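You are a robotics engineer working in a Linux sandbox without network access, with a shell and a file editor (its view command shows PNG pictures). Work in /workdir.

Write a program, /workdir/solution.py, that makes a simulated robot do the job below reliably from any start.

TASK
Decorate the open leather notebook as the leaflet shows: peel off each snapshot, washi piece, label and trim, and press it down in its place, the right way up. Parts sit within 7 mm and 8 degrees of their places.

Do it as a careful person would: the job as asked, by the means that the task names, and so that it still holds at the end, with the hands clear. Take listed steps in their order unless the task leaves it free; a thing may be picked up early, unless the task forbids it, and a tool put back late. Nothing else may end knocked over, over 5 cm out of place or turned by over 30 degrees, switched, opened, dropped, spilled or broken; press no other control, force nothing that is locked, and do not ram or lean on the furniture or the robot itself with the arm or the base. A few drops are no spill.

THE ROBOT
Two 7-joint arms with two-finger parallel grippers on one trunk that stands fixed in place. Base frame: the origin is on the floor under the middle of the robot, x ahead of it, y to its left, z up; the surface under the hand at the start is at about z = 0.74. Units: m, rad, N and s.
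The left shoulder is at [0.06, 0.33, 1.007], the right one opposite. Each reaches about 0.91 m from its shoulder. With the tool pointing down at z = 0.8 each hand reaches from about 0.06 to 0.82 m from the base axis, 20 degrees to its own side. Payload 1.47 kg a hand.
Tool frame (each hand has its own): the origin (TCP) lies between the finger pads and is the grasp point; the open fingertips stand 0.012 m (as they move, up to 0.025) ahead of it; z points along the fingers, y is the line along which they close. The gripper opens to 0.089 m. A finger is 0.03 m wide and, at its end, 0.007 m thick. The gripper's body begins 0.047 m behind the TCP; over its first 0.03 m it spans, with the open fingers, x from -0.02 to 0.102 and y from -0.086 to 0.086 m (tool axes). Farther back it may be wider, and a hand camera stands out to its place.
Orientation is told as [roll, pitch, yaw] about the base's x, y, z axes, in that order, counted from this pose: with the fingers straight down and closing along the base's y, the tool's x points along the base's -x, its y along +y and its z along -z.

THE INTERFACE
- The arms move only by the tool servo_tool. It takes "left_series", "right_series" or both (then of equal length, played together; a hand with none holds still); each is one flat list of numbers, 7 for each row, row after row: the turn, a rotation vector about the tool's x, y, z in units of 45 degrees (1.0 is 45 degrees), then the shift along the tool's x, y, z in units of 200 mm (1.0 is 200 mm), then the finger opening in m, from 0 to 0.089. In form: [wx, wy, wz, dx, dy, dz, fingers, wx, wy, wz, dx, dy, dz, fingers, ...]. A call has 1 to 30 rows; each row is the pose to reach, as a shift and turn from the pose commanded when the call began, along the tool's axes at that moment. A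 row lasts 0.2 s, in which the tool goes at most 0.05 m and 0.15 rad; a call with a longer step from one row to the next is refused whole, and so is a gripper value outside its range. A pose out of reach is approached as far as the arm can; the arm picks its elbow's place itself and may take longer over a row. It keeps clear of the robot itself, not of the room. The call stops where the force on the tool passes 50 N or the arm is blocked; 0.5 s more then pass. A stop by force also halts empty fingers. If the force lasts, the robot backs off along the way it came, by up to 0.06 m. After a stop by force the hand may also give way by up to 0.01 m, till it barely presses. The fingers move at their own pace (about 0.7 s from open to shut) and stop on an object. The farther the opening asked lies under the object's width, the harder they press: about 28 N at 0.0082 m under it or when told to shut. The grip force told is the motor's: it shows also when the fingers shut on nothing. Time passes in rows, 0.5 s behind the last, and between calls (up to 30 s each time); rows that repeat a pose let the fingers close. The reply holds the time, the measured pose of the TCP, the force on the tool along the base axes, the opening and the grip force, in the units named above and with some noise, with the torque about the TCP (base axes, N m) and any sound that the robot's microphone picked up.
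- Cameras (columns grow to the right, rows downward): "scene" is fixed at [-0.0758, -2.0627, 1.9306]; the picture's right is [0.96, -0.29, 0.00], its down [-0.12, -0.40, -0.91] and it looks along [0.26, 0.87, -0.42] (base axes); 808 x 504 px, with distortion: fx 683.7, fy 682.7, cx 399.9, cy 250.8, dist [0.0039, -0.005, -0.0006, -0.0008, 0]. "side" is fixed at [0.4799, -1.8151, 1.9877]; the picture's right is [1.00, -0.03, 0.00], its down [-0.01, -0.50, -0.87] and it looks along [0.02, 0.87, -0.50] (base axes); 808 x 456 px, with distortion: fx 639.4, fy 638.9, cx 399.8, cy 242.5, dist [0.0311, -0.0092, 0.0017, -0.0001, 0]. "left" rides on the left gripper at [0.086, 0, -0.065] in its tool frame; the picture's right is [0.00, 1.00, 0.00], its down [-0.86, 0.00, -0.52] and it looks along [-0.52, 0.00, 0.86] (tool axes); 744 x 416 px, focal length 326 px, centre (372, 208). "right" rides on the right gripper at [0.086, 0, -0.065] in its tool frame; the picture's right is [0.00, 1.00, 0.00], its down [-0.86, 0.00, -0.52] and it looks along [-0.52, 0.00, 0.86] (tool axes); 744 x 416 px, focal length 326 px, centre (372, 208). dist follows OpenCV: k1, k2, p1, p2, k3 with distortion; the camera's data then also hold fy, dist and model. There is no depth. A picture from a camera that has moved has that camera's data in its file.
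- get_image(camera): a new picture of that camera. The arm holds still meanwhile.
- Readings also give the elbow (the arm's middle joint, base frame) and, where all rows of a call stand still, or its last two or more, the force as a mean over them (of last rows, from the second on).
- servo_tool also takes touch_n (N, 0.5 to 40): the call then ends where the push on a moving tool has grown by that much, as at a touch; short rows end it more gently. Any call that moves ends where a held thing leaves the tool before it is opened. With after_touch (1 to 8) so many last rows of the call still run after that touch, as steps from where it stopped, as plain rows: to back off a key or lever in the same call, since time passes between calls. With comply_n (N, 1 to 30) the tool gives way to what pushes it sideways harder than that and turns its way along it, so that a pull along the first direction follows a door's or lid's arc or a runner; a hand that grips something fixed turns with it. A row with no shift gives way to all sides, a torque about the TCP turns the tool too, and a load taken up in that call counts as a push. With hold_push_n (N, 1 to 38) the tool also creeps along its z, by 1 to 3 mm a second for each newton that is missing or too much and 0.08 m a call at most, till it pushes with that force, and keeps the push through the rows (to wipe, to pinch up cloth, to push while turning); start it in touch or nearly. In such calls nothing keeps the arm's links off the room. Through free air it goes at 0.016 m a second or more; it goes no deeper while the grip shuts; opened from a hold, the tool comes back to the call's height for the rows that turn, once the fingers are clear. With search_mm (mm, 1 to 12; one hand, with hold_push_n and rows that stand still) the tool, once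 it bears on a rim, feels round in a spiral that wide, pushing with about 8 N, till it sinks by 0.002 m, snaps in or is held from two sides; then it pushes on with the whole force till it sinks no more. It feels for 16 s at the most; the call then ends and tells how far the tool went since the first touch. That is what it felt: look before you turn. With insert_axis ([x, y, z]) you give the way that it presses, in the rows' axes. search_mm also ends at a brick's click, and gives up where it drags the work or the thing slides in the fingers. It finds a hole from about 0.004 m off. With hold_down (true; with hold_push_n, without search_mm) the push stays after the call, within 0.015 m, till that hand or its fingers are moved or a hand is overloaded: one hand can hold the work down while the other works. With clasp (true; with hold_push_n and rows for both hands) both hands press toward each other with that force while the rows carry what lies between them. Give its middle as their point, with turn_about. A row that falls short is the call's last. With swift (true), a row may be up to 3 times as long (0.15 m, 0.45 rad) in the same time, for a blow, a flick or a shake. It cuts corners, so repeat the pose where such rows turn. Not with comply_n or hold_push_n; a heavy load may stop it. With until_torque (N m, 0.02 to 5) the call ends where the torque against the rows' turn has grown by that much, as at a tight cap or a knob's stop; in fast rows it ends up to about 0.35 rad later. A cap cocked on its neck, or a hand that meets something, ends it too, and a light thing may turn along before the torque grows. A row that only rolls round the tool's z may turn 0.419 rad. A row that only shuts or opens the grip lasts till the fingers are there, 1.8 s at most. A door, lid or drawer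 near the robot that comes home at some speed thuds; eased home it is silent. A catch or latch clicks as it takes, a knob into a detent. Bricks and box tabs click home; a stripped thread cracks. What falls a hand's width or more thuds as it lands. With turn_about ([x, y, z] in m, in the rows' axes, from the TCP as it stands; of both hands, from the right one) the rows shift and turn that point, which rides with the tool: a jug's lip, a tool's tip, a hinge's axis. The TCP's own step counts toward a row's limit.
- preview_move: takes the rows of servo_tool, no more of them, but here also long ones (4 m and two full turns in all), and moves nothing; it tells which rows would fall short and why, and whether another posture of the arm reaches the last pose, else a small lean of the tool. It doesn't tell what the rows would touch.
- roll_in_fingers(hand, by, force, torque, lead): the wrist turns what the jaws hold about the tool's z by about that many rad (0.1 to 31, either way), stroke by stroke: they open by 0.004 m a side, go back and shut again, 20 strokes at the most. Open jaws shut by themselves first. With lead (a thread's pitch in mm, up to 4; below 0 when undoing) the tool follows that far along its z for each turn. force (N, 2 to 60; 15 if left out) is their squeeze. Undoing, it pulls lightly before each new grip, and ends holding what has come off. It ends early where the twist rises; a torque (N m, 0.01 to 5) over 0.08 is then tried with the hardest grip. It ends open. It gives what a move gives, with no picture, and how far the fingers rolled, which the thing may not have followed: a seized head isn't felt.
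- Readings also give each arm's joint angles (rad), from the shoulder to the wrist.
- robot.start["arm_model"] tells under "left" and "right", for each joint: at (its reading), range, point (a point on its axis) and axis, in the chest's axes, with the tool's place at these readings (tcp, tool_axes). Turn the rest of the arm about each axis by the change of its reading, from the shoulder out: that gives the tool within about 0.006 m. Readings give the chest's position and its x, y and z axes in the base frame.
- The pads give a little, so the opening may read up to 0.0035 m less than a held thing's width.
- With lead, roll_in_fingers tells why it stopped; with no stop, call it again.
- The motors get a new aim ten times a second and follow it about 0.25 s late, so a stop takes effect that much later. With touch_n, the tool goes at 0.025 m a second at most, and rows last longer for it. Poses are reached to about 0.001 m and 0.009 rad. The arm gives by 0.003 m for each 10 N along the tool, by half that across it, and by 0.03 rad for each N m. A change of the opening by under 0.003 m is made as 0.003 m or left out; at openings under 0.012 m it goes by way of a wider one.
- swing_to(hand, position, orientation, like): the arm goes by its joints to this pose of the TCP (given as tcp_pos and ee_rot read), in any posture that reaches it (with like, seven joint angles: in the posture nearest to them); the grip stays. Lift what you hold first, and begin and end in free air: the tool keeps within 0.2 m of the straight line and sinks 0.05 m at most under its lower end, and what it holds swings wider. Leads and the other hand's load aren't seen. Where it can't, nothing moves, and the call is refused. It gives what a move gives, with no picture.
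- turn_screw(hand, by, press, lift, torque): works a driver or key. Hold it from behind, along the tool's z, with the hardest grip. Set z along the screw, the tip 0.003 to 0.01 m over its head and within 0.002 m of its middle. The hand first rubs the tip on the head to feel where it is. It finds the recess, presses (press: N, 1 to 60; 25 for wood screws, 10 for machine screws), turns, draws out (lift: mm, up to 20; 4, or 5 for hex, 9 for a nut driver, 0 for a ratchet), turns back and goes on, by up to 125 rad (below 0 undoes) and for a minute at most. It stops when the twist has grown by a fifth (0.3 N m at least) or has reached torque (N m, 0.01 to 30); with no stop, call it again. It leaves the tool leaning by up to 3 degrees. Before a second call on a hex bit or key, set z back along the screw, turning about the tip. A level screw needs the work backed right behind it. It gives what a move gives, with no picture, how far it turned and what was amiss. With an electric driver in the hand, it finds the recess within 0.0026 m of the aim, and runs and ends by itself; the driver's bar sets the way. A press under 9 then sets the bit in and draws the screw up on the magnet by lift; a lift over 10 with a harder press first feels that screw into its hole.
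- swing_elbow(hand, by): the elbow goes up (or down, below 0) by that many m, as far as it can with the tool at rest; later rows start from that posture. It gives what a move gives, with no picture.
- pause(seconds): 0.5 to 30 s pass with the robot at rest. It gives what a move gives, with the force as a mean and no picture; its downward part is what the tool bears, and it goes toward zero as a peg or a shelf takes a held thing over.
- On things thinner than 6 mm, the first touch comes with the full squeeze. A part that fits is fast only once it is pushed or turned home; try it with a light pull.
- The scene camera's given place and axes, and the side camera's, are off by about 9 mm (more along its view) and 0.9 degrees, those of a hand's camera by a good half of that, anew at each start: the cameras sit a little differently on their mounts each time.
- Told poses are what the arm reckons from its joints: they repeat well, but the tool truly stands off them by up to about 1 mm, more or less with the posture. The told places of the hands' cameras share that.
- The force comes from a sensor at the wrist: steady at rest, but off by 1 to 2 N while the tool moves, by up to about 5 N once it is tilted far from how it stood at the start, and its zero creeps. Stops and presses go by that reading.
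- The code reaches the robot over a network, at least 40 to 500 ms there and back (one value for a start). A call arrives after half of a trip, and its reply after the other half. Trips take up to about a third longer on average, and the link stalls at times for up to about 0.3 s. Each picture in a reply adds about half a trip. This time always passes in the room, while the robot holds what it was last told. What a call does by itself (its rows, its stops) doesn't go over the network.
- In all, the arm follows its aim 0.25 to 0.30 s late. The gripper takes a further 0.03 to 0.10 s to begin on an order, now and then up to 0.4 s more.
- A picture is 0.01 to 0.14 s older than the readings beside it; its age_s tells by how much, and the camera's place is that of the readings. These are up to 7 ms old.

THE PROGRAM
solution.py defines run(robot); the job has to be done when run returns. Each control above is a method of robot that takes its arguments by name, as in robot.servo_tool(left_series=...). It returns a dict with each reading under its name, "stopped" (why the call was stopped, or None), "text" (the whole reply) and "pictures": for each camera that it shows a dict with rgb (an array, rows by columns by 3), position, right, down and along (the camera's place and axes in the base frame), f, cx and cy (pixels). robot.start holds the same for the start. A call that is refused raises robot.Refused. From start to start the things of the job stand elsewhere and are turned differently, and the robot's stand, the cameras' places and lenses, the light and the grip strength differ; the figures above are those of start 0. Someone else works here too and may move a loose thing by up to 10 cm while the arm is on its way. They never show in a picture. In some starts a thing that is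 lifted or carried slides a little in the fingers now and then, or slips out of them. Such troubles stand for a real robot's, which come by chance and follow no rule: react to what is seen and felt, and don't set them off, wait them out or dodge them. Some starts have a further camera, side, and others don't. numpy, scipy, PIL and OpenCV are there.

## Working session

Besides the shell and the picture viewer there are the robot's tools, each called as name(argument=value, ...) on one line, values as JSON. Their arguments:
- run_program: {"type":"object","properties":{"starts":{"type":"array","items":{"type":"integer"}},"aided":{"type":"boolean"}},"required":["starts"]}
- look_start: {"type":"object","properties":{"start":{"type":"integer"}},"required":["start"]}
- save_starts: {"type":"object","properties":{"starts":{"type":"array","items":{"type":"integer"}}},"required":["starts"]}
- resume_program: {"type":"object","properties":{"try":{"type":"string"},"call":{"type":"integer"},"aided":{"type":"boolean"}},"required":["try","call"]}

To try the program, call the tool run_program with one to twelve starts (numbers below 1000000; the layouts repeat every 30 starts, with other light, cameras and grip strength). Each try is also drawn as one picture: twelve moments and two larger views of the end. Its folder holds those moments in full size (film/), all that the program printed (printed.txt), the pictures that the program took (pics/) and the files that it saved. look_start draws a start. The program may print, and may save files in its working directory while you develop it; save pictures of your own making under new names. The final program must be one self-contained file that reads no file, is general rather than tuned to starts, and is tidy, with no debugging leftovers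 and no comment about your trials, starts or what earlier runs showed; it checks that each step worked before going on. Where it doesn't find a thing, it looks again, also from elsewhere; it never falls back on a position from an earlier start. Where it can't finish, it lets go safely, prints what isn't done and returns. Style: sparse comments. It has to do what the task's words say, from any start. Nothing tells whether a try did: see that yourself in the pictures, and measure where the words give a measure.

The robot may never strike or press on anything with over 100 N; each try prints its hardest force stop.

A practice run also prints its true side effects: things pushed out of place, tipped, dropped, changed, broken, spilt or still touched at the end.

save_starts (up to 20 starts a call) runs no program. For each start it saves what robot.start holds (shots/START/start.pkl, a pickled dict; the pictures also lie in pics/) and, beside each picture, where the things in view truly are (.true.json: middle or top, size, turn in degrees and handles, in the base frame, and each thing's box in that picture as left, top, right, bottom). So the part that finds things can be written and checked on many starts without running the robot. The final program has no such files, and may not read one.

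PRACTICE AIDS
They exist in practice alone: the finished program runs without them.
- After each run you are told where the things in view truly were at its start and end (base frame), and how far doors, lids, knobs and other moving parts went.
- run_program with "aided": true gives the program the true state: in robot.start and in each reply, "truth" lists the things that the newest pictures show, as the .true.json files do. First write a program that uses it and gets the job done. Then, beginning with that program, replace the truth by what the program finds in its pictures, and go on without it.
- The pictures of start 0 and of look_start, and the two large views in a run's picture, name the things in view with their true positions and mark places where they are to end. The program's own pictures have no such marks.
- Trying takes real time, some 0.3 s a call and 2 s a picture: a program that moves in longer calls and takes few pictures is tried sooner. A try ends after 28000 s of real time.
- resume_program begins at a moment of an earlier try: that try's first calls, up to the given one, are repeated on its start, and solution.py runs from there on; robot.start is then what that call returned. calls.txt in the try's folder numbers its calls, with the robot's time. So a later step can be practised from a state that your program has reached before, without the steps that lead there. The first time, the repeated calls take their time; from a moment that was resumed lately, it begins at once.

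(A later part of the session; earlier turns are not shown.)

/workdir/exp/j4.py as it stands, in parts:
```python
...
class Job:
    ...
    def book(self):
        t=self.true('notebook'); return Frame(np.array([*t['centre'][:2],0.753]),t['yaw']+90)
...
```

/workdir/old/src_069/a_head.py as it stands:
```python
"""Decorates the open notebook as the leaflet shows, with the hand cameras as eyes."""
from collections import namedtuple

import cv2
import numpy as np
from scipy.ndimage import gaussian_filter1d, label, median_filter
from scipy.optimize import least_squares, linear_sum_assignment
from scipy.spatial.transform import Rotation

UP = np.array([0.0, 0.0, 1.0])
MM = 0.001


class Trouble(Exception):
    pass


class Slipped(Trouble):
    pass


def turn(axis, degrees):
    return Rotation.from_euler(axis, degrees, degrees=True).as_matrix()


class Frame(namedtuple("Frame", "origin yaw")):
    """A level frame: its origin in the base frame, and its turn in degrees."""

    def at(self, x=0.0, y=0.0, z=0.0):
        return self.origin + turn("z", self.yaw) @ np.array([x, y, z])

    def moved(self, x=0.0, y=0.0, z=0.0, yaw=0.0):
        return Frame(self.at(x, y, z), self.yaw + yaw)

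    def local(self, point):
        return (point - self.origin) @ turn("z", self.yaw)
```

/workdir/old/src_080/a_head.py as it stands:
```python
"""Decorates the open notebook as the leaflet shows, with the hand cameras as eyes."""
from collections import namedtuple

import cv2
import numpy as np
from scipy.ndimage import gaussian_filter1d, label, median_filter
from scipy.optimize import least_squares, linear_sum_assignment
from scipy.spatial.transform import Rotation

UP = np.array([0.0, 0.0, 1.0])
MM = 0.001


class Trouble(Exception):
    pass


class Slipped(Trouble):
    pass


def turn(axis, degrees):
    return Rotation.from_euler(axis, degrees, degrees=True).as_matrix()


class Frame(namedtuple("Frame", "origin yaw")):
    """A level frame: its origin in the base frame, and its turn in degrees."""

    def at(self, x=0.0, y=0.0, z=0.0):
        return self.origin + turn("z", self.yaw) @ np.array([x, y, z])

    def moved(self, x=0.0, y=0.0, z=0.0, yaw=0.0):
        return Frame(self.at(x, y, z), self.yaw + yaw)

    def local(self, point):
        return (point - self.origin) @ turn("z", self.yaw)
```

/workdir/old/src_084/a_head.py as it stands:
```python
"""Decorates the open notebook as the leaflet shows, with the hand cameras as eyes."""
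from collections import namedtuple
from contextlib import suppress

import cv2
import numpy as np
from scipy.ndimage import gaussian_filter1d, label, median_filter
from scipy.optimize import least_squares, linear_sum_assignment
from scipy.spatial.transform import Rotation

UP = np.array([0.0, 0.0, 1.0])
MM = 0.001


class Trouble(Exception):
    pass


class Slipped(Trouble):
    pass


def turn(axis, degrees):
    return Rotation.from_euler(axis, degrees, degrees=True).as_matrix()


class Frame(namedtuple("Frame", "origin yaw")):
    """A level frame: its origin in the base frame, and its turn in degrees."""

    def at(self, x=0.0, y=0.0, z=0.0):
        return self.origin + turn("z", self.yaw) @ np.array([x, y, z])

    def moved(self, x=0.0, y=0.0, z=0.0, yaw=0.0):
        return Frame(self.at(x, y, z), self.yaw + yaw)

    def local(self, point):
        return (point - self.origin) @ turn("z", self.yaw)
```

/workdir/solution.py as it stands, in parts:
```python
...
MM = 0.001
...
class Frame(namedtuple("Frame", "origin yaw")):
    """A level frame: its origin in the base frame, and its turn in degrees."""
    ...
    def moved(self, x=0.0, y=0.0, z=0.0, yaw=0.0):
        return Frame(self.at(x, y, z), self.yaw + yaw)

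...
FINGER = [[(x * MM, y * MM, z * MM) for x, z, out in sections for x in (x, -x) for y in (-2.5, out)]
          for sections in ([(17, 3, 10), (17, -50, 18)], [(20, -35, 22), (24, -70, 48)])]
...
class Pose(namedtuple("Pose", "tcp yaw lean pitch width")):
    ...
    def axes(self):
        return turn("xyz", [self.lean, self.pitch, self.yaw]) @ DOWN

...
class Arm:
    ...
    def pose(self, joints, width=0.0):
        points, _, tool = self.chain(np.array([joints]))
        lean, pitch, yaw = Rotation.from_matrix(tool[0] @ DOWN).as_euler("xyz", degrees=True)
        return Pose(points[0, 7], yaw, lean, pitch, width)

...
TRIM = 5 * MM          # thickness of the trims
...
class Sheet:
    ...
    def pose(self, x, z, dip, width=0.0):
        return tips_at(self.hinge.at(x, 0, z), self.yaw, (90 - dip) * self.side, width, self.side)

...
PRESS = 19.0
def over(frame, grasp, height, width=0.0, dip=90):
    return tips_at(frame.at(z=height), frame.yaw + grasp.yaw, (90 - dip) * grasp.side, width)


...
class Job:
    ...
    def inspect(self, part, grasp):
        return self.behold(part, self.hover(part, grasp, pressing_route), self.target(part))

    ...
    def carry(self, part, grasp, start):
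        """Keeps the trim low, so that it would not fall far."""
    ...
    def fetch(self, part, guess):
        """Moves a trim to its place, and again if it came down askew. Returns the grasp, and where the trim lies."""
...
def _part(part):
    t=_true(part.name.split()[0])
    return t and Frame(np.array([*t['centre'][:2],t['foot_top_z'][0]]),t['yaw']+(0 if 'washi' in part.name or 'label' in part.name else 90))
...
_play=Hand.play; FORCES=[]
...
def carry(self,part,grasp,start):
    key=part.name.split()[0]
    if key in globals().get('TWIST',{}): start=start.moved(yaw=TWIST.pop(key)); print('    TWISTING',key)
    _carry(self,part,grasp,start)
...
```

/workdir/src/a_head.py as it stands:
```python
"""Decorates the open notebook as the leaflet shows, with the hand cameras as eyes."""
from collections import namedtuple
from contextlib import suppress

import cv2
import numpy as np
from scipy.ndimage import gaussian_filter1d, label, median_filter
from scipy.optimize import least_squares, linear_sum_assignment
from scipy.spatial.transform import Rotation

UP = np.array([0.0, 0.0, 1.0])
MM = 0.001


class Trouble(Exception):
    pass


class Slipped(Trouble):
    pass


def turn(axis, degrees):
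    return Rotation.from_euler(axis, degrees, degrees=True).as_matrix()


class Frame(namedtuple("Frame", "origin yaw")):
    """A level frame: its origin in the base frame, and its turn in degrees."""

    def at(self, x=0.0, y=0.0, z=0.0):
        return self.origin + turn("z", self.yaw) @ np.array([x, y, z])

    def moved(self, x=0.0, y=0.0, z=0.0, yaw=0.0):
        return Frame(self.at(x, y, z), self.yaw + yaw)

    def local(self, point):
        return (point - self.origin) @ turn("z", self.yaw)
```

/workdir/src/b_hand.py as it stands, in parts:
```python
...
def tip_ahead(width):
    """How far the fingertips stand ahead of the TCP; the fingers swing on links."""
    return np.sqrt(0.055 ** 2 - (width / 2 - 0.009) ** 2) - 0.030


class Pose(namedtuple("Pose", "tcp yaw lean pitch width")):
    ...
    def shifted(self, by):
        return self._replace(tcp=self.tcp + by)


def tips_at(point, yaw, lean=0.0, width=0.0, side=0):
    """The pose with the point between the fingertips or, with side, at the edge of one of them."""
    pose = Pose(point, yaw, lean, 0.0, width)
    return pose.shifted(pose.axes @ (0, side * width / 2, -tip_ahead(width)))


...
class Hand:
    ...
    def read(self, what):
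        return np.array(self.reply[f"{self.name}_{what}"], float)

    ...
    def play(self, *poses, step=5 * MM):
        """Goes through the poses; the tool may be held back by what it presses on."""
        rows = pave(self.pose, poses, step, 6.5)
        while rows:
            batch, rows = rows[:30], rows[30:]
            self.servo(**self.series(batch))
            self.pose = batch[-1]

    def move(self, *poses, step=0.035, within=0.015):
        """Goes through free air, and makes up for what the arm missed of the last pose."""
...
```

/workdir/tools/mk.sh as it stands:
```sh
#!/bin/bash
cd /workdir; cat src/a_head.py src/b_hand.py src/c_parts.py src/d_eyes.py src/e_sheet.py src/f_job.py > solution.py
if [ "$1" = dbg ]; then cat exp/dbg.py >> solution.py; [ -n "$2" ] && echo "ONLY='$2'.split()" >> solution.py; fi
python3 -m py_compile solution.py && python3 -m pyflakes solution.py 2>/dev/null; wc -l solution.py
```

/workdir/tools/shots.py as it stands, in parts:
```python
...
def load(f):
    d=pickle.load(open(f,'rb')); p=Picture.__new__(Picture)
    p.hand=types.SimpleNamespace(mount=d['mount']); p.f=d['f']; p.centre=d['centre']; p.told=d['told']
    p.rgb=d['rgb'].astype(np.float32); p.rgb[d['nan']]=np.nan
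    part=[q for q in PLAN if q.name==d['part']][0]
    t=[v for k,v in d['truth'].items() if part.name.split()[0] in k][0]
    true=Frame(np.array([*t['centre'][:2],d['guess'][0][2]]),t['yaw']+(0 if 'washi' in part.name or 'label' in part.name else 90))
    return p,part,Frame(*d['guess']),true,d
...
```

View /workdir/view/a.png

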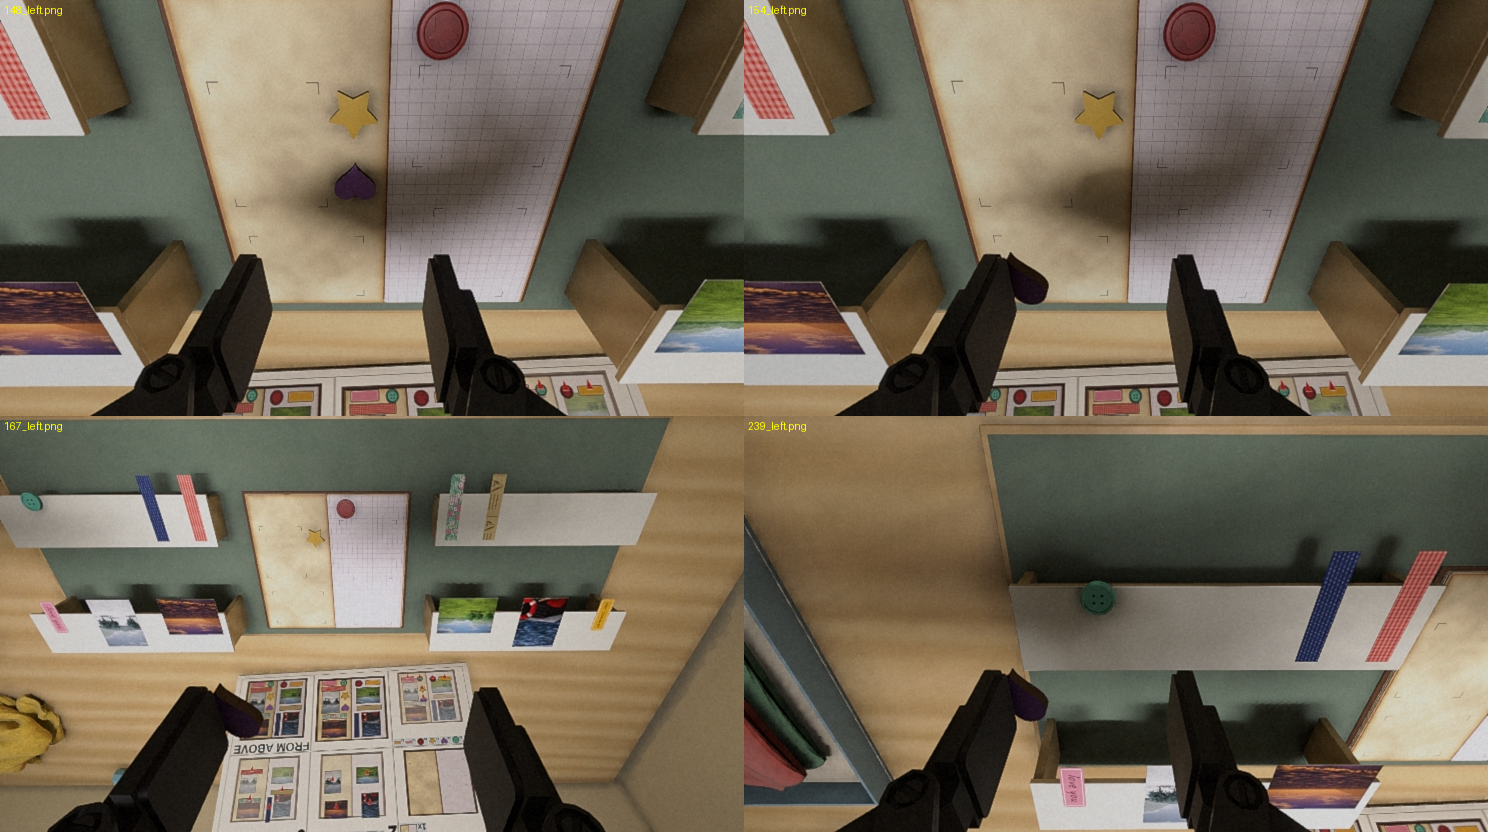

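```bash
cd /workdir && cat > exp/h1.py <<'E'
import numpy as np
np.set_printoptions(precision=1,suppress=True,linewidth=200)
def run(robot):
    def show(tag,r):
        t=[t for t in robot.get_image(camera='scene').get('truth',[])+robot.get_image(camera='left').get('truth',[]) if 'heart' in t['name']]
        print(tag,'tcp',np.array(r['left_tcp_pos'])*1e3,'F',np.array(r['left_force']),'w',r['left_grip_width'],r['left_gripper_force'],r['stopped'],t and {k:t[0][k] for k in t[0] if k in('centre','tilt','yaw','foot_top_z')})
    r=robot.pause(seconds=.5); show('pressed',r); print(r['text'])
    for k in range(8):
        r=robot.servo_tool(left_series=[0,0,0,0,0,-.0015/.2,0]); show('up',r)
E
cp exp/h1.py solution.py
```

```text
(no output)
```

resume_program(try="085_start145", call=122, aided=true)

```text
start 145: the program ran to its end; ended at 243 s after 27 calls; force stops 0; side effects: none; picture: runs/086_start145/film.png
truly, at the start (base frame, m): small lake snapshot middle [0.548, 0.447, 0.819], turned -90.0 degrees; small meadow snapshot middle [0.536, 0.342, 0.819], turned -90.0 degrees; small sunset snapshot middle [0.536, -0.042, 0.819], turned -90.0 degrees; small snow snapshot middle [0.546, -0.147, 0.819], turned -90.0 degrees; long beige washi piece middle [0.398, 0.365, 0.787], turned 0.0 degrees; long teal washi piece middle [0.398, 0.315, 0.787], turned 0.0 degrees; long red washi piece middle [0.398, -0.015, 0.787], turned 0.0 degrees; long blue washi piece middle [0.398, -0.065, 0.787], turned 0.0 degrees; yellow caption label middle [0.535, 0.532, 0.819], turned 0.0 degrees; pink caption label middle [0.535, -0.232, 0.819], turned 0.0 degrees; stick-on wax seal middle [0.387, 0.44, 0.79], turned -90.0 degrees; stick-on gold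 star middle [0.388, 0.51, 0.79], turned -90.0 degrees; stick-on purple heart middle [0.387, -0.14, 0.79], turned -90.0 degrees; stick-on mint button middle [0.387, -0.21, 0.79], turned -90.0 degrees; sticker project board middle [0.455, 0.15, 0.779], turned -90.0 degrees; open leather notebook middle [0.49, 0.15, 0.75], turned -90.0 degrees
truly, at the end (base frame, m): small lake snapshot middle [0.548, 0.447, 0.819], turned -90.0 degrees; small meadow snapshot middle [0.536, 0.342, 0.819], turned -90.0 degrees; small sunset snapshot middle [0.536, -0.042, 0.819], turned -90.0 degrees; small snow snapshot middle [0.546, -0.147, 0.819], turned -90.0 degrees; long beige washi piece middle [0.398, 0.365, 0.787], turned 0.0 degrees; long teal washi piece middle [0.398, 0.315, 0.787], turned 0.0 degrees; long red washi piece middle [0.398, -0.015, 0.787], turned 0.0 degrees; long blue washi piece middle [0.398, -0.065, 0.787], turned 0.0 degrees; yellow caption label middle [0.535, 0.532, 0.819], turned 0.0 degrees; pink caption label middle [0.535, -0.232, 0.819], turned 0.0 degrees; stick-on wax seal middle [0.405, 0.175, 0.756], turned -90.0 degrees; stick-on gold star middle [0.446, 0.13, 0.756], turned -91.0 degrees; stick-on purple heart middle [0.486, 0.129, 0.756], turned -91.0 degrees; stick-on mint button middle [0.387, -0.21, 0.79], turned -90.0 degrees; open leather notebook middle [0.491, 0.149, 0.75], turned -90.0 degrees; sticker project board middle [0.455, 0.15, 0.779], turned -90.0 degrees
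pressed tcp [484.9 129.2 782. ] F [-7.3  4.2 19. ] w 0.0 21.9 None {'centre': [0.485, 0.13, 0.755], 'yaw': -91.0, 'tilt': 0, 'foot_top_z': [0.753, 0.758]}
time_s: 223.9
left_tcp_pos: [0.4849, 0.1292, 0.782]
left_ee_rot: [-0.002, 0.0, -0.035]
left_force: [-7.3, 4.2, 19.0]
left_mean force: [-7.51, 4.28, 19.07]
left_ft_torque: [0.07, 0.13, 0.02]
left_grip_width: 0.0
left_gripper_force: 21.9
left_joint angles: [-0.361, 0.447, 0.801, 2.218, -0.522, 0.668, -2.363]
left_elbow: [0.2231, 0.3508, 1.255]
right_tcp_pos: [0.3708, -0.3297, 1.3009]
right_ee_rot: [-0.005, 0.002, -3.141]
right_force: [-0.1, -0.1, -0.1]
right_mean force: [-0.01, 0.09, -0.07]
right_ft_torque: [0.02, -0.04, 0.0]
right_grip_width: 0.0888
right_gripper_force: 0.0
right_joint angles: [0.019, -0.237, -0.016, 1.265, 0.002, 2.112, 0.005]
right_elbow: [0.042, -0.3309, 1.3038]
chest position: [-0.0005, -0.0, 1.007]
chest axes: [[1.0, 0.0, 0.0005], [0.0, 1.0, 0.0], [-0.0005, 0.0, 1.0]]
head pan, tilt: [0.326, 0.941]
up tcp [485.2 129.1 782.1] F [-4.8  2.9 16.2] w 0.0 21.7 None {'centre': [0.486, 0.13, 0.755], 'yaw': -91.0, 'tilt': 0, 'foot_top_z': [0.753, 0.758]}
up tcp [485.3 129.1 782.2] F [-3.   1.9 11.3] w 0.0 22.3 None {'centre': [0.486, 0.13, 0.755], 'yaw': -91.0, 'tilt': 0, 'foot_top_z': [0.753, 0.758]}
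up tcp [485.6 129.  782.2] F [-1.8  1.2  8.8] w 0.0 22.1 None {'centre': [0.486, 0.13, 0.755], 'yaw': -91.0, 'tilt': 0, 'foot_top_z': [0.753, 0.758]}
up tcp [485.7 129.  782.3] F [0.1 0.1 4.2] w 0.0 22.1 None {'centre': [0.486, 0.129, 0.755], 'yaw': -91.0, 'tilt': 0, 'foot_top_z': [0.753, 0.758]}
up tcp [485.3 129.2 782.4] F [ 1.3 -0.4  2.3] w 0.0 22.2 None {'centre': [0.486, 0.129, 0.755], 'yaw': -91.0, 'tilt': 0, 'foot_top_z': [0.753, 0.758]}
up tcp [484.2 129.2 783. ] F [-0.1  0.   0. ] w 0.0 17.0 None {'centre': [0.486, 0.129, 0.756], 'yaw': -91.0, 'tilt': 0, 'foot_top_z': [0.753, 0.758]}
up tcp [484.1 129.6 784.7] F [-0.4  0.   0.1] w 0.0 17.3 None {'centre': [0.486, 0.129, 0.756], 'yaw': -91.0, 'tilt': 0, 'foot_top_z': [0.753, 0.758]}
up tcp [484.3 129.5 786.2] F [-0.1  0.1 -0.3] w 0.0 16.8 None {'centre': [0.486, 0.129, 0.756], 'yaw': -91.0, 'tilt': 0, 'foot_top_z': [0.753, 0.758]}
```

```bash
cd /workdir && cat > exp/h2.py <<'E'
import numpy as np
np.set_printoptions(precision=1,suppress=True,linewidth=200)
def run(robot):
    def show(tag,r):
        t=[t for t in robot.get_image(camera='left').get('truth',[]) if 'heart' in t['name']]
        print(tag,'tcp',np.array(r['left_tcp_pos'])*1e3,'F',np.array(r['left_force']),'w',r['left_grip_width'],r['left_gripper_force'],r['stopped'],t and {k:t[0][k] for k in t[0] if k in('centre','tilt','yaw','foot_top_z')})
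    print(robot.start['text'][:600])
    r=robot.pause(seconds=.5); show('lifted',r)
    for w in(.02,.06):
        r=robot.servo_tool(left_series=[0,0,0,0,0,0,w]); show('open',r)
E
cp exp/h2.py solution.py; python3 - <<'E'
import pickle,glob
for f in sorted(glob.glob('/workdir/runs/085_start145/shot*.pkl'))[7:12]:
    d=pickle.load(open(f,'rb')); print(f[-7:],d['t'],d['part'],[{k:v[k] for k in v if k in('centre','tilt','yaw','foot_top_z')} for n,v in d['truth'].items() if 'heart' in n],d['told'][0])
E
```

```text
008.pkl 197.8 purple heart [{'centre': [0.387, -0.14, 0.79], 'yaw': -90.0, 'tilt': 0, 'foot_top_z': [0.787, 0.792]}] [ 0.3004 -0.1394  0.9641]
009.pkl 217.5 purple heart [{'centre': [0.485, 0.13, 0.755], 'yaw': -91.0, 'tilt': 0, 'foot_top_z': [0.753, 0.758]}] [0.3985 0.1297 0.9307]
010.pkl 225.5 purple heart [{'centre': [0.485, 0.099, 0.84], 'yaw': -90.0, 'tilt': 1, 'foot_top_z': [0.838, 0.843]}] [0.3974 0.1291 0.93  ]
011.pkl 401.2 mint button [{'centre': [0.387, -0.24, 0.874], 'yaw': -93.0, 'tilt': 2, 'foot_top_z': [0.871, 0.877]}] [ 0.2998 -0.2095  0.9641]
012.pkl 458.7 mint button [{'centre': [0.386, -0.179, 0.877], 'yaw': 92.0, 'tilt': 1, 'foot_top_z': [0.874, 0.879]}] [ 0.4723 -0.2087  0.9663]
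```

resume_program(try="085_start145", call=123, aided=true)

```text
start 145: the program ran to its end; ended at 230 s after 6 calls; force stops 0; side effects: spread heart is still touched; picture: runs/087_start145/film.png
truly, at the start (base frame, m): small lake snapshot middle [0.548, 0.447, 0.819], turned -90.0 degrees; small meadow snapshot middle [0.536, 0.342, 0.819], turned -90.0 degrees; small sunset snapshot middle [0.536, -0.042, 0.819], turned -90.0 degrees; small snow snapshot middle [0.546, -0.147, 0.819], turned -90.0 degrees; long beige washi piece middle [0.398, 0.365, 0.787], turned 0.0 degrees; long teal washi piece middle [0.398, 0.315, 0.787], turned 0.0 degrees; long red washi piece middle [0.398, -0.015, 0.787], turned 0.0 degrees; long blue washi piece middle [0.398, -0.065, 0.787], turned 0.0 degrees; yellow caption label middle [0.535, 0.532, 0.819], turned 0.0 degrees; pink caption label middle [0.535, -0.232, 0.819], turned 0.0 degrees; stick-on wax seal middle [0.387, 0.44, 0.79], turned -90.0 degrees; stick-on gold star middle [0.388, 0.51, 0.79], turned -90.0 degrees; stick-on purple heart middle [0.387, -0.14, 0.79], turned -90.0 degrees; stick-on mint button middle [0.387, -0.21, 0.79], turned -90.0 degrees; sticker project board middle [0.455, 0.15, 0.779], turned -90.0 degrees; open leather notebook middle [0.49, 0.15, 0.75], turned -90.0 degrees
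truly, at the end (base frame, m): small lake snapshot middle [0.548, 0.447, 0.819], turned -90.0 degrees; small meadow snapshot middle [0.536, 0.342, 0.819], turned -90.0 degrees; small sunset snapshot middle [0.536, -0.042, 0.819], turned -90.0 degrees; small snow snapshot middle [0.546, -0.147, 0.819], turned -90.0 degrees; long beige washi piece middle [0.398, 0.365, 0.787], turned 0.0 degrees; long teal washi piece middle [0.398, 0.315, 0.787], turned 0.0 degrees; long red washi piece middle [0.398, -0.015, 0.787], turned 0.0 degrees; long blue washi piece middle [0.398, -0.065, 0.787], turned 0.0 degrees; yellow caption label middle [0.535, 0.532, 0.819], turned 0.0 degrees; pink caption label middle [0.535, -0.232, 0.819], turned 0.0 degrees; stick-on wax seal middle [0.404, 0.175, 0.756], turned -90.0 degrees; stick-on gold star middle [0.445, 0.13, 0.756], turned -91.0 degrees; stick-on purple heart middle [0.484, 0.099, 0.776], turned -92.0 degrees; stick-on mint button middle [0.387, -0.21, 0.79], turned -90.0 degrees; sticker project board middle [0.455, 0.15, 0.779], turned -90.0 degrees; open leather notebook middle [0.49, 0.15, 0.75], turned -90.0 degrees
time_s: 223.6
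left_tcp_pos: [0.484, 0.1294, 0.799]
left_ee_rot: [-0.005, 0.0, -0.033]
left_force: [-0.3, 0.4, -0.4]
left_ft_torque: [-0.05, -0.05, 0.0]
left_grip_width: 0.0
left_gripper_force: 22.1
left_joint angles: [-0.4, 0.401, 0.848, 2.224, -0.468, 0.696, -2.398]
left_elbow: [0.2099, 0.3511, 1.2629]
right_tcp_pos: [0.3717, -0.3296, 1.3008]
right_ee_rot: [-0.006, 0.001, -3.142]
right_force: [0.1, 0.0, 0.2]
right_ft_torque: [0.01, 0.01, 0.01]
right_grip_width: 0.0888
right_gripper_force: 0.1
right_joint angles: [0.019, -0.237, -0.016, 1.265, 0.002, 2.112, 0.005]
right_elbow: [0.0421, -0.3311
lifted tcp [484.2 129.4 799.2] F [-0.1  0.  -0.1] w 0.0 22.0 None {'centre': [0.485, 0.13, 0.772], 'yaw': -92.0, 'tilt': 0, 'foot_top_z': [0.77, 0.775]}
open tcp [484.2 129.4 799.2] F [-0.1  0.1 -0.1] w 0.02 0.0 None {'centre': [0.484, 0.119, 0.771], 'yaw': -92.0, 'tilt': 1, 'foot_top_z': [0.769, 0.774]}
open tcp [484.2 129.4 799.2] F [-0.1  0.1 -0.1] w 0.06 0.1 None {'centre': [0.484, 0.099, 0.776], 'yaw': -92.0, 'tilt': 1, 'foot_top_z': [0.773, 0.778]}
```

```bash
cd /workdir && cat > exp/h3.py <<'E'
import numpy as np
np.set_printoptions(precision=1,suppress=True,linewidth=200)
def run(robot):
    def show(tag,r):
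        t=[t for t in robot.get_image(camera='left').get('truth',[]) if 'heart' in t['name']]
        print(tag,'tcp',np.array(r['left_tcp_pos'])*1e3,'F',np.array(r['left_force']),r['stopped'],t and {k:t[0][k] for k in t[0] if k in('centre','tilt')})
    def up(zs,w=0): return robot.servo_tool(left_series=[x for z in zs for x in(0,0,0,0,0,-z/200,w)])
    def test():
        show('open',up([15,15],.036)); show('down',up([-6,-3.5],.036)); show('grip',up([0,0],.018))
        for k in range(6): show('pull',up([1.5],.018))
    if MODE==1: robot.pause(seconds=2); show('fast',up([25]))
    if MODE==2: show('medium',up([2.5,5,7.5,10,25]))
    if MODE==3: show('fast',up([25]))
    test()
E
cp exp/h3.py solution.py; echo MODE=1 >> solution.py
```

```text
(no output)
```

resume_program(try="085_start145", call=122, aided=true)

```text
start 145: the program ran to its end; ended at 243 s after 21 calls; force stops 0; side effects: none; picture: runs/088_start145/film.png
truly, at the start (base frame, m): small lake snapshot middle [0.548, 0.447, 0.819], turned -90.0 degrees; small meadow snapshot middle [0.536, 0.342, 0.819], turned -90.0 degrees; small sunset snapshot middle [0.536, -0.042, 0.819], turned -90.0 degrees; small snow snapshot middle [0.546, -0.147, 0.819], turned -90.0 degrees; long beige washi piece middle [0.398, 0.365, 0.787], turned 0.0 degrees; long teal washi piece middle [0.398, 0.315, 0.787], turned 0.0 degrees; long red washi piece middle [0.398, -0.015, 0.787], turned 0.0 degrees; long blue washi piece middle [0.398, -0.065, 0.787], turned 0.0 degrees; yellow caption label middle [0.535, 0.532, 0.819], turned 0.0 degrees; pink caption label middle [0.535, -0.232, 0.819], turned 0.0 degrees; stick-on wax seal middle [0.387, 0.44, 0.79], turned -90.0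 degrees; stick-on gold star middle [0.388, 0.51, 0.79], turned -90.0 degrees; stick-on purple heart middle [0.387, -0.14, 0.79], turned -90.0 degrees; stick-on mint button middle [0.387, -0.21, 0.79], turned -90.0 degrees; sticker project board middle [0.455, 0.15, 0.779], turned -90.0 degrees; open leather notebook middle [0.49, 0.15, 0.75], turned -90.0 degrees
truly, at the end (base frame, m): small lake snapshot middle [0.548, 0.447, 0.819], turned -90.0 degrees; small meadow snapshot middle [0.536, 0.342, 0.819], turned -90.0 degrees; small sunset snapshot middle [0.536, -0.042, 0.819], turned -90.0 degrees; small snow snapshot middle [0.546, -0.147, 0.819], turned -90.0 degrees; long beige washi piece middle [0.398, 0.365, 0.787], turned 0.0 degrees; long teal washi piece middle [0.398, 0.315, 0.787], turned 0.0 degrees; long red washi piece middle [0.398, -0.015, 0.787], turned 0.0 degrees; long blue washi piece middle [0.398, -0.065, 0.787], turned 0.0 degrees; yellow caption label middle [0.535, 0.532, 0.819], turned 0.0 degrees; pink caption label middle [0.535, -0.232, 0.819], turned 0.0 degrees; stick-on wax seal middle [0.405, 0.175, 0.756], turned -90.0 degrees; stick-on gold star middle [0.445, 0.13, 0.756], turned -91.0 degrees; stick-on purple heart middle [0.486, 0.13, 0.756], turned -91.0 degrees; stick-on mint button middle [0.387, -0.21, 0.79], turned -90.0 degrees; sticker project board middle [0.455, 0.15, 0.779], turned -90.0 degrees; open leather notebook middle [0.491, 0.15, 0.75], turned -90.0 degrees
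fast tcp [484.1 130.2 799. ] F [ 0.   0.6 -0.3] None {'centre': [0.486, 0.13, 0.756], 'tilt': 0}
open tcp [483.8 129.7 814.2] F [-0.1  0.2 -0.2] None {'centre': [0.486, 0.13, 0.756], 'tilt': 0}
down tcp [484.1 129.8 810.3] F [-0.1  0.2 -0.2] None {'centre': [0.486, 0.13, 0.756], 'tilt': 0}
grip tcp [484.1 129.8 810.3] F [ 0.   0.1 -0.2] None {'centre': [0.486, 0.13, 0.756], 'tilt': 0}
pull tcp [483.9 129.8 812.4] F [ 0.   0.2 -0.2] None {'centre': [0.486, 0.13, 0.756], 'tilt': 0}
pull tcp [484.  129.6 813.4] F [-0.1  0.3 -0.2] None {'centre': [0.486, 0.13, 0.756], 'tilt': 0}
pull tcp [483.9 129.7 815.2] F [ 0.   0.2 -0.2] None {'centre': [0.486, 0.13, 0.756], 'tilt': 0}
pull tcp [484.  129.6 816.2] F [ 0.   0.1 -0.2] None {'centre': [0.486, 0.13, 0.756], 'tilt': 0}
pull tcp [483.7 129.7 818.3] F [ 0.   0.2 -0.2] None {'centre': [0.486, 0.13, 0.756], 'tilt': 0}
pull tcp [484.9 130.1 819.2] F [-0.1  0.2 -0.2] None {'centre': [0.486, 0.13, 0.756], 'tilt': 0}
```

```bash
cd /workdir && sed -i "s/show('open',up(\[15,15\],.036)); show('down',up(\[-6,-3.5\],.036)); show('grip',up(\[0,0\],.018))/up([0,0],.038); up([-7,-14,-20.5],.038); up([0,0],.024); show('grip',up([0,0],.018))/" exp/h3.py && cp exp/h3.py solution.py; echo MODE=2 >> solution.py; grep -n "grip" exp/h3.py
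```

```text
9:        up([0,0],.038); up([-7,-14,-20.5],.038); up([0,0],.024); show('grip',up([0,0],.018))
```

resume_program(try="085_start145", call=122, aided=true)

```text
start 145: the program ran to its end; ended at 242 s after 19 calls; force stops 0; side effects: spread heart is still touched; picture: runs/089_start145/film.png
truly, at the start (base frame, m): small lake snapshot middle [0.548, 0.447, 0.819], turned -90.0 degrees; small meadow snapshot middle [0.536, 0.342, 0.819], turned -90.0 degrees; small sunset snapshot middle [0.536, -0.042, 0.819], turned -90.0 degrees; small snow snapshot middle [0.546, -0.147, 0.819], turned -90.0 degrees; long beige washi piece middle [0.398, 0.365, 0.787], turned 0.0 degrees; long teal washi piece middle [0.398, 0.315, 0.787], turned 0.0 degrees; long red washi piece middle [0.398, -0.015, 0.787], turned 0.0 degrees; long blue washi piece middle [0.398, -0.065, 0.787], turned 0.0 degrees; yellow caption label middle [0.535, 0.532, 0.819], turned 0.0 degrees; pink caption label middle [0.535, -0.232, 0.819], turned 0.0 degrees; stick-on wax seal middle [0.387, 0.44, 0.79], turned -90.0 degrees; stick-on gold star middle [0.388, 0.51, 0.79], turned -90.0 degrees; stick-on purple heart middle [0.387, -0.14, 0.79], turned -90.0 degrees; stick-on mint button middle [0.387, -0.21, 0.79], turned -90.0 degrees; sticker project board middle [0.455, 0.15, 0.779], turned -90.0 degrees; open leather notebook middle [0.49, 0.15, 0.75], turned -90.0 degrees
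truly, at the end (base frame, m): small lake snapshot middle [0.548, 0.447, 0.819], turned -90.0 degrees; small meadow snapshot middle [0.536, 0.342, 0.819], turned -90.0 degrees; small sunset snapshot middle [0.536, -0.042, 0.819], turned -90.0 degrees; small snow snapshot middle [0.546, -0.147, 0.819], turned -90.0 degrees; long beige washi piece middle [0.398, 0.365, 0.787], turned 0.0 degrees; long teal washi piece middle [0.398, 0.315, 0.787], turned 0.0 degrees; long red washi piece middle [0.398, -0.015, 0.787], turned 0.0 degrees; long blue washi piece middle [0.398, -0.065, 0.787], turned 0.0 degrees; yellow caption label middle [0.535, 0.532, 0.819], turned 0.0 degrees; pink caption label middle [0.535, -0.232, 0.819], turned 0.0 degrees; stick-on wax seal middle [0.404, 0.175, 0.756], turned -90.0 degrees; stick-on gold star middle [0.445, 0.13, 0.756], turned -91.0 degrees; stick-on purple heart middle [0.485, 0.129, 0.764], turned -91.0 degrees; stick-on mint button middle [0.387, -0.21, 0.79], turned -90.0 degrees; open leather notebook middle [0.49, 0.149, 0.75], turned -90.0 degrees; sticker project board middle [0.455, 0.15, 0.779], turned -90.0 degrees
medium tcp [484.3 130.1 799.3] F [-0.2  0.2 -0.2] None {'centre': [0.485, 0.13, 0.756], 'tilt': 0}
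grip tcp [484.  129.5 778.4] F [-0.2  0.1 -0.1] None {'centre': [0.485, 0.129, 0.756], 'tilt': 0}
pull tcp [484.2 129.6 780.3] F [0.1 0.1 0. ] None {'centre': [0.485, 0.129, 0.758], 'tilt': 0}
pull tcp [484.3 129.5 781.8] F [-0.2  0.2 -0.3] None {'centre': [0.485, 0.129, 0.758], 'tilt': 0}
pull tcp [484.1 129.2 783.7] F [-0.2  0.2 -0.2] None {'centre': [0.485, 0.129, 0.761], 'tilt': 0}
pull tcp [484.1 129.3 784.6] F [ 0.   0.1 -0.1] None {'centre': [0.485, 0.129, 0.761], 'tilt': 0}
pull tcp [484.3 129.5 786.8] F [0.  0.2 0.2] None {'centre': [0.485, 0.129, 0.764], 'tilt': 0}
pull tcp [484.3 129.4 787.7] F [ 0.   0.1 -0.1] None {'centre': [0.485, 0.129, 0.765], 'tilt': 0}
```

```bash
cd /workdir && cat > exp/h4.py <<'E'
import pickle
np.set_printoptions(precision=1,suppress=True,linewidth=200)
def run(robot):
    robot.start=dict(pickle.load(open('/workdir/shots/0/start.pkl','rb')),**robot.start)
    def up(zs,w=0): return robot.servo_tool(left_series=[x for z in zs for x in(0,0,0,0,0,-z/200,w)])
    if MODE==1: robot.pause(seconds=2)
    robot.start.update(up([2.5,5,7.5,10,25]))
    h=Hand(robot,'left')
    def where(key):
        T=robot.get_image(camera='left')['truth']
        return [np.array(t['centre'])*1e3 for k in(key,'notebook') for t in T if k in t['name']]
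    for key,xy,half in TESTS:
        p=np.array([*xy,.7545])
        h.move(tips_at(p+.02*UP,0,width=.04),within=.002); h.move(tips_at(p,0,width=.04),step=.005,within=.001)
        a=h.pose; f0=h.read('force'); print(key,where(key)); out=[]
        for d in np.arange(.02-half-.0015,.02-half+.005,.0005):
            h.play(*[a.shifted(np.array([0,-d,0]))]*2); out.append((h.read('force')-f0)[1])
        print('  Fy',np.array(out),where(key))
        h.play(a); h.move(a.shifted(.025*UP))
E
cat src/a_head.py src/b_hand.py exp/h4.py > solution.py; echo "MODE=0; TESTS=[('heart',(.4855,.1295),.013),('star',(.4455,.1305),.0135),('wax',(.4045,.1755),.0125)]" >> solution.py
```

```text
(no output)
```

resume_program(try="085_start145", call=122, aided=true)

```text
start 145: the program ran to its end; ended at 300 s after 60 calls; force stops 0; side effects: none; picture: runs/090_start145/film.png
truly, at the start (base frame, m): small lake snapshot middle [0.548, 0.447, 0.819], turned -90.0 degrees; small meadow snapshot middle [0.536, 0.342, 0.819], turned -90.0 degrees; small sunset snapshot middle [0.536, -0.042, 0.819], turned -90.0 degrees; small snow snapshot middle [0.546, -0.147, 0.819], turned -90.0 degrees; long beige washi piece middle [0.398, 0.365, 0.787], turned 0.0 degrees; long teal washi piece middle [0.398, 0.315, 0.787], turned 0.0 degrees; long red washi piece middle [0.398, -0.015, 0.787], turned 0.0 degrees; long blue washi piece middle [0.398, -0.065, 0.787], turned 0.0 degrees; yellow caption label middle [0.535, 0.532, 0.819], turned 0.0 degrees; pink caption label middle [0.535, -0.232, 0.819], turned 0.0 degrees; stick-on wax seal middle [0.387, 0.44, 0.79], turned -90.0 degrees; stick-on gold star middle [0.388, 0.51, 0.79], turned -90.0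 degrees; stick-on purple heart middle [0.387, -0.14, 0.79], turned -90.0 degrees; stick-on mint button middle [0.387, -0.21, 0.79], turned -90.0 degrees; sticker project board middle [0.455, 0.15, 0.779], turned -90.0 degrees; open leather notebook middle [0.49, 0.15, 0.75], turned -90.0 degrees
truly, at the end (base frame, m): small lake snapshot middle [0.548, 0.447, 0.819], turned -90.0 degrees; small meadow snapshot middle [0.536, 0.342, 0.819], turned -90.0 degrees; small sunset snapshot middle [0.536, -0.042, 0.819], turned -90.0 degrees; small snow snapshot middle [0.546, -0.147, 0.819], turned -90.0 degrees; long beige washi piece middle [0.398, 0.365, 0.787], turned 0.0 degrees; long teal washi piece middle [0.398, 0.315, 0.787], turned 0.0 degrees; long red washi piece middle [0.398, -0.015, 0.787], turned 0.0 degrees; long blue washi piece middle [0.398, -0.065, 0.787], turned 0.0 degrees; yellow caption label middle [0.535, 0.532, 0.819], turned 0.0 degrees; pink caption label middle [0.535, -0.232, 0.819], turned 0.0 degrees; stick-on wax seal middle [0.404, 0.171, 0.756], turned -89.0 degrees; stick-on gold star middle [0.445, 0.126, 0.756], turned -90.0 degrees; stick-on purple heart middle [0.485, 0.123, 0.755], turned -91.0 degrees; stick-on mint button middle [0.387, -0.21, 0.79], turned -90.0 degrees; sticker project board middle [0.455, 0.15, 0.779], turned -90.0 degrees; open leather notebook middle [0.491, 0.146, 0.75], turned -90.0 degrees
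heart [array([485., 130., 756.]), array([490., 150., 750.])]
  Fy [0.2 0.1 0.2 0.2 0.2 1.7 1.6 1.8 0.2 0.2 0.2 0.2 0.3] [array([485., 125., 755.]), array([491., 148., 750.])]
star [array([445., 128., 756.]), array([491., 148., 750.])]
  Fy [-0.1 -0.1 -0.1 -0.1 -0.1 -0.2 -0.1  0.3  0.1  1.3  1.   0.9  1.2] [array([445., 126., 756.]), array([491., 146., 750.])]
wax [array([404., 171., 756.]), array([491., 146., 750.])]
  Fy [0.2 0.2 0.3 0.3 0.1 0.2 0.3 0.2 0.3 0.2 0.4 0.3 0.2] [array([404., 171., 756.]), array([491., 146., 750.])]
```

```bash
cd /workdir && cat > exp/h5.py <<'E'

def press_variant(self,part,grasp,frame,mode):
    hand=grasp.hand; spot=frame.moved(z=TRIM)
    hand.move(over(spot,grasp,.012),within=2*MM); f0=hand.read('force'); d=self.depth
    hold={'now':3,'long':12,'slow':3,'both':12}[mode]
    _play(hand,*[over(spot,grasp,5*MM)]*2,*(over(spot,grasp,h) for h in [5*MM,2.5*MM,0,-2.5*MM,*[-d]*hold]),step=.016)
    F=hand.read('force')-f0; self.depth=np.clip(d+(PRESS-F[2])*.3*MM,3*MM,14*MM)
    if mode in('slow','both'): _play(hand,over(spot,grasp,2*MM),step=1.2*MM); hand.move(hand.pose.shifted(.015*UP))
    else: hand.move(hand.pose.shifted(.025*UP))
    return F
def bond(self,part,grasp):
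    hand=grasp.hand; self.robot.get_image(camera=hand.name); t=_part(part)
    if t.origin[2]>.76: return 'ON FINGER'
    t=Frame(np.r_[t.origin[:2],self.book.origin[2]],t.yaw); w=part.width+.010
    hand.move(over(t,grasp,.014,w),within=1.5*MM); hand.move(over(t,grasp,.0015,w),step=.005,within=1*MM)
    a=hand.pose; y=a.axes[:,1]*(1 if self.flip else -1); self.flip=not self.flip; f0=hand.read('force'); out=[]
    for d in np.arange(3.5,9.6,.75)*MM:
        _play(hand,a.shifted(d*y)); out.append(-(hand.read('force')-f0)@y)
    _play(hand,a); hand.move(a.shifted(.02*UP)); return np.array(out)
def stick(self,part,guess):
    self.flip=True
    grasp,frame=self.fetch(part,guess)
    for mode in MODES:
        F=press_variant(self,part,grasp,frame,mode); r=bond(self,part,grasp); _print(part.name[:4],grasp.hand.name[0],mode,F,r)
        if isinstance(r,str): raise SystemExit
        frame=self.inspect(part,grasp); self.carry(part,grasp,frame); frame=self.inspect(part,grasp)
    return True
Job.stick=stick
_print=print
def print(*a,**k):
    if 'STOP' in str(a[0]) or ': ' in str(a[0]) or 'END' in str(a[0]): _print(*a,**k)
_keep=lambda *a:None
E
tools/mk.sh dbg "wax gold purple mint"; cat exp/h5.py >> solution.py; echo "MODES=['now','slow','now','long','both']" >> solution.py
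```

```text
1245 solution.py
```

run_program(starts=[145,47], aided=true)

```text
start 145: the program ran to its end; ended at 1069 s after 744 calls; force stops 0; side effects: none; picture: runs/091_start145/film.png
truly, at the start (base frame, m): small lake snapshot middle [0.548, 0.447, 0.819], turned -90.0 degrees; small meadow snapshot middle [0.536, 0.342, 0.819], turned -90.0 degrees; small sunset snapshot middle [0.536, -0.042, 0.819], turned -90.0 degrees; small snow snapshot middle [0.546, -0.147, 0.819], turned -90.0 degrees; long beige washi piece middle [0.398, 0.365, 0.787], turned 0.0 degrees; long teal washi piece middle [0.398, 0.315, 0.787], turned 0.0 degrees; long red washi piece middle [0.398, -0.015, 0.787], turned 0.0 degrees; long blue washi piece middle [0.398, -0.065, 0.787], turned 0.0 degrees; yellow caption label middle [0.535, 0.532, 0.819], turned 0.0 degrees; pink caption label middle [0.535, -0.232, 0.819], turned 0.0 degrees; stick-on wax seal middle [0.387, 0.44, 0.79], turned -90.0 degrees; stick-on gold star middle [0.388, 0.51, 0.79], turned -90.0 degrees; stick-on purple heart middle [0.387, -0.14, 0.79], turned -90.0 degrees; stick-on mint button middle [0.387, -0.21, 0.79], turned -90.0 degrees; sticker project board middle [0.455, 0.15, 0.779], turned -90.0 degrees; open leather notebook middle [0.49, 0.15, 0.75], turned -90.0 degrees
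truly, at the end (base frame, m): small lake snapshot middle [0.549, 0.447, 0.819], turned -90.0 degrees; small meadow snapshot middle [0.537, 0.342, 0.819], turned -90.0 degrees; small sunset snapshot middle [0.537, -0.042, 0.819], turned -90.0 degrees; small snow snapshot middle [0.547, -0.147, 0.819], turned -90.0 degrees; long beige washi piece middle [0.399, 0.365, 0.787], turned 0.0 degrees; long teal washi piece middle [0.399, 0.315, 0.787], turned 0.0 degrees; long red washi piece middle [0.399, -0.015, 0.787], turned 0.0 degrees; long blue washi piece middle [0.399, -0.065, 0.787], turned 0.0 degrees; yellow caption label middle [0.535, 0.532, 0.819], turned 0.0 degrees; pink caption label middle [0.536, -0.232, 0.819], turned 0.0 degrees; stick-on wax seal middle [0.406, 0.165, 0.755], turned -90.0 degrees; stick-on gold star middle [0.449, 0.119, 0.755], turned -89.0 degrees; stick-on purple heart middle [0.488, 0.12, 0.755], turned -89.0 degrees; stick-on mint button middle [0.403, 0.114, 0.755], turned -88.0 degrees
wax  l now [-6.5  3.1 17.7] [0.  0.1 0.1 0.1 1.1 1.5 1.1 1.6 1.3]
wax  l slow [-7.1  3.4 19.4] [-0.1 -0.   0.1  1.3  1.4  1.5  1.3  1.3  1.4]
wax  l now [-6.2  2.8 17.6] [0.2 0.5 0.4 1.6 1.4 1.7 1.5 1.  0.2]
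wax  l long [-6.8  3.  18.9] [-0.   0.1  1.4  1.4  1.4  1.5  1.3  1.4  1.5]
wax  l both [-6.8  2.9 19.3] [0.  0.1 0.1 1.2 1.5 1.5 1.3 1.6 1.3]
gold l now [-6.9  3.6 17.6] [0.1 0.  0.6 1.4 1.4 1.6 1.7 1.5 1.5]
gold l slow [-7.2  3.  19.1] [-0.   0.1  0.   0.1  0.2  0.1  1.2  1.5  1.3]
gold l now [-6.5  3.4 17. ] [0.2 0.1 0.3 0.2 1.6 0.7 1.7 1.7 1.7]
gold l long [-6.6  2.8 18.8] [-0.   0.1  0.2  0.1  0.   0.7 -0.   0.1 -0. ]
gold l both [-5.6  3.2 19.2] [-0.2  0.1  0.   1.5  1.4  0.2  0.1  0.2  0.2]
purp l now [-8.3  4.6 19.9] [ 0.1 -0.   0.1  0.6  1.5  1.6  1.6  1.6  1.6]
purp l slow [-8.  4. 19.] [0.4 0.4 0.4 0.4 1.9 1.8 2.1 0.4 0.4]
purp l now [-8.3  4.3 20.1] [ 0.1  0.1  0.1  0.8 -0.1  0.   0.  -0.1 -0.1]
purp l long [-8.   4.1 19.7] [-0.1 -0.   0.   0.3  1.4  1.7 -0.1 -0.1 -0.2]
purp l both [-7.7  4.1 19.3] [-0.1 -0.1 -0.   0.9  1.5  0.   0.   0.   0. ]
mint l now [-7.4  5.5 21.1] [0.1 0.1 0.  1.  1.5 1.3 1.3 1.5 1.5]
mint l slow [-6.6  4.2 18.2] [ 0.  -0.   0.5  0.5  1.4  1.3  1.6  1.3  1.6]
mint l now [-5.2  2.9 18.3] [-0.1  0.1  0.7  1.2  1.5  1.4  1.4  1.5  1.6]
mint l long [-7.3  4.8 21. ] [0.3 0.2 0.1 1.1 1.4 1.6 1.4 0.2 0.2]
mint l both [-6.5  4.1 19.7] [0.1 0.2 1.3 1.4 1.3 1.5 1.5 1.4 1.4]
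END 1068.5 744 28.770909453 book (array([492.1, 139.4, 753.2]), np.float64(1.0))

start 47: the program ran to its end; ended at 279 s after 197 calls; force stops 0; side effects: spread seal is still touched; picture: runs/091_start47/film.png
truly, at the start (base frame, m): small lake snapshot middle [0.498, 0.347, 0.819], turned -90.0 degrees; small meadow snapshot middle [0.486, 0.242, 0.819], turned -90.0 degrees; small sunset snapshot middle [0.486, -0.142, 0.819], turned -90.0 degrees; small snow snapshot middle [0.496, -0.247, 0.819], turned -90.0 degrees; long beige washi piece middle [0.348, 0.265, 0.787], turned 0.0 degrees; long teal washi piece middle [0.348, 0.215, 0.787], turned 0.0 degrees; long red washi piece middle [0.348, -0.115, 0.787], turned 0.0 degrees; long blue washi piece middle [0.348, -0.165, 0.787], turned 0.0 degrees; yellow caption label middle [0.485, 0.432, 0.819], turned 0.0 degrees; pink caption label middle [0.485, -0.332, 0.819], turned 0.0 degrees; stick-on wax seal middle [0.337, 0.34, 0.79], turned -90.0 degrees; stick-on gold star middle [0.338, 0.41, 0.79], turned -90.0 degrees; stick-on purple heart middle [0.337, -0.24, 0.79], turned -90.0 degrees; stick-on mint button middle [0.337, -0.31, 0.79], turned -90.0 degrees; sticker project board middle [0.405, 0.05, 0.779], turned -90.0 degrees; open leather notebook middle [0.44, 0.05, 0.75], turned -90.0 degrees
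truly, at the end (base frame, m): small lake snapshot middle [0.498, 0.347, 0.819], turned -90.0 degrees; small meadow snapshot middle [0.486, 0.242, 0.819], turned -90.0 degrees; small sunset snapshot middle [0.486, -0.142, 0.819], turned -90.0 degrees; small snow snapshot middle [0.496, -0.247, 0.819], turned -90.0 degrees; long beige washi piece middle [0.348, 0.265, 0.787], turned 0.0 degrees; long teal washi piece middle [0.348, 0.215, 0.787], turned 0.0 degrees; long red washi piece middle [0.348, -0.115, 0.787], turned 0.0 degrees; long blue washi piece middle [0.348, -0.165, 0.787], turned 0.0 degrees; yellow caption label middle [0.485, 0.432, 0.819], turned 0.0 degrees; pink caption label middle [0.485, -0.332, 0.819], turned 0.0 degrees; stick-on wax seal middle [0.353, 0.072, 0.772], turned -90.0 degrees; stick-on gold star middle [0.338, 0.41, 0.79], turned -90.0 degrees; stick-on purple heart middle [0.337, -0.24, 0.79], turned -90.0 degrees; stick-on mint button middle [0.337, -0.31, 0.79], turned -90.0 degrees; sticker project board middle [0.405, 0.05, 0.779], turned -90.0 degrees; open leather notebook middle [0.442, 0.047, 0.75], turned -89.0 degrees
wax  l now [-7.   6.  20.6] [-0.3 -0.5  0.8  1.3  1.1  1.3  1.2 -0.2 -0. ]
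wax  l slow [-5.7  4.8 18.2] [-0.1  0.1  1.3  1.4  1.6  1.7  1.3  0.1  0. ]
wax  l now [-7.   6.6 20.8] [ 0.2  0.1  0.4  1.5  1.5  1.5  1.8 -0.   0.1]
wax  l long [-5.2  4.9 18.3] [-0.1  0.7 -0.  -0.1 -0.1 -0.1 -0.1 -0.1 -0.2]
wax  l both [-4.   4.2 18. ] ON FINGER
```

```bash
cd /workdir && cat > exp/h6.py <<'E'
import pickle
np.set_printoptions(precision=1,suppress=True,linewidth=200)
def run(robot):
    robot.start=dict(pickle.load(open('/workdir/shots/0/start.pkl','rb')),**robot.start)
    h=Hand(robot,'left')
    def where(key='heart'):
        T=robot.get_image(camera='left')['truth']
        return [np.array(t['centre'])*1e3 for k in(key,'notebook') for t in T if k in t['name']]
    a=h.pose; at=lambda z,w=0.: a._replace(tcp=np.r_[a.tcp[:2],.758+tip_ahead(w)+z*MM],width=w)
    print(where())
    for depth,hold,w in((1,3,0),(3,3,0),(7,3,0),(7,12,0),(7,3,.005),(7,3,.010)):
        h.play(at(5),at(2.5),at(0),*[at(-depth)]*hold,step=.016); F=h.read('force')
        if w: h.play(*[at(-depth,w)]*2)
        F2=h.read('force'); h.play(at(2,w),step=.002); h.play(at(15,w),step=.02); p=where(); print(depth,hold,w,F,F2,h.read('grip_width'),p)
        if p[0][2]<758: break
        h.play(at(15))
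    p=np.r_[p[0][:2]*MM,.7545]; half=.013
    h.move(tips_at(p+.02*UP,0,width=.04),within=.002); h.move(tips_at(p,0,width=.04),step=.005,within=.001)
    a=h.pose; f0=h.read('force'); out=[]
    for d in np.arange(.02-half-.0015,.02-half+.005,.0005):
        h.play(*[a.shifted(np.array([0,-d,0]))]*2); out.append((h.read('force')-f0)[1])
    print('  Fy',np.array(out),where())
E
cat src/a_head.py src/b_hand.py exp/h6.py > solution.py; tail -8 runs/091_start47/calls.txt
```

```text
190 267.1 s servo_tool
191 268.5 s servo_tool
192 268.7 s get_image
193 270.3 s servo_tool
194 274.7 s servo_tool
195 277.1 s servo_tool
196 278.1 s servo_tool
197 278.3 s get_image
```

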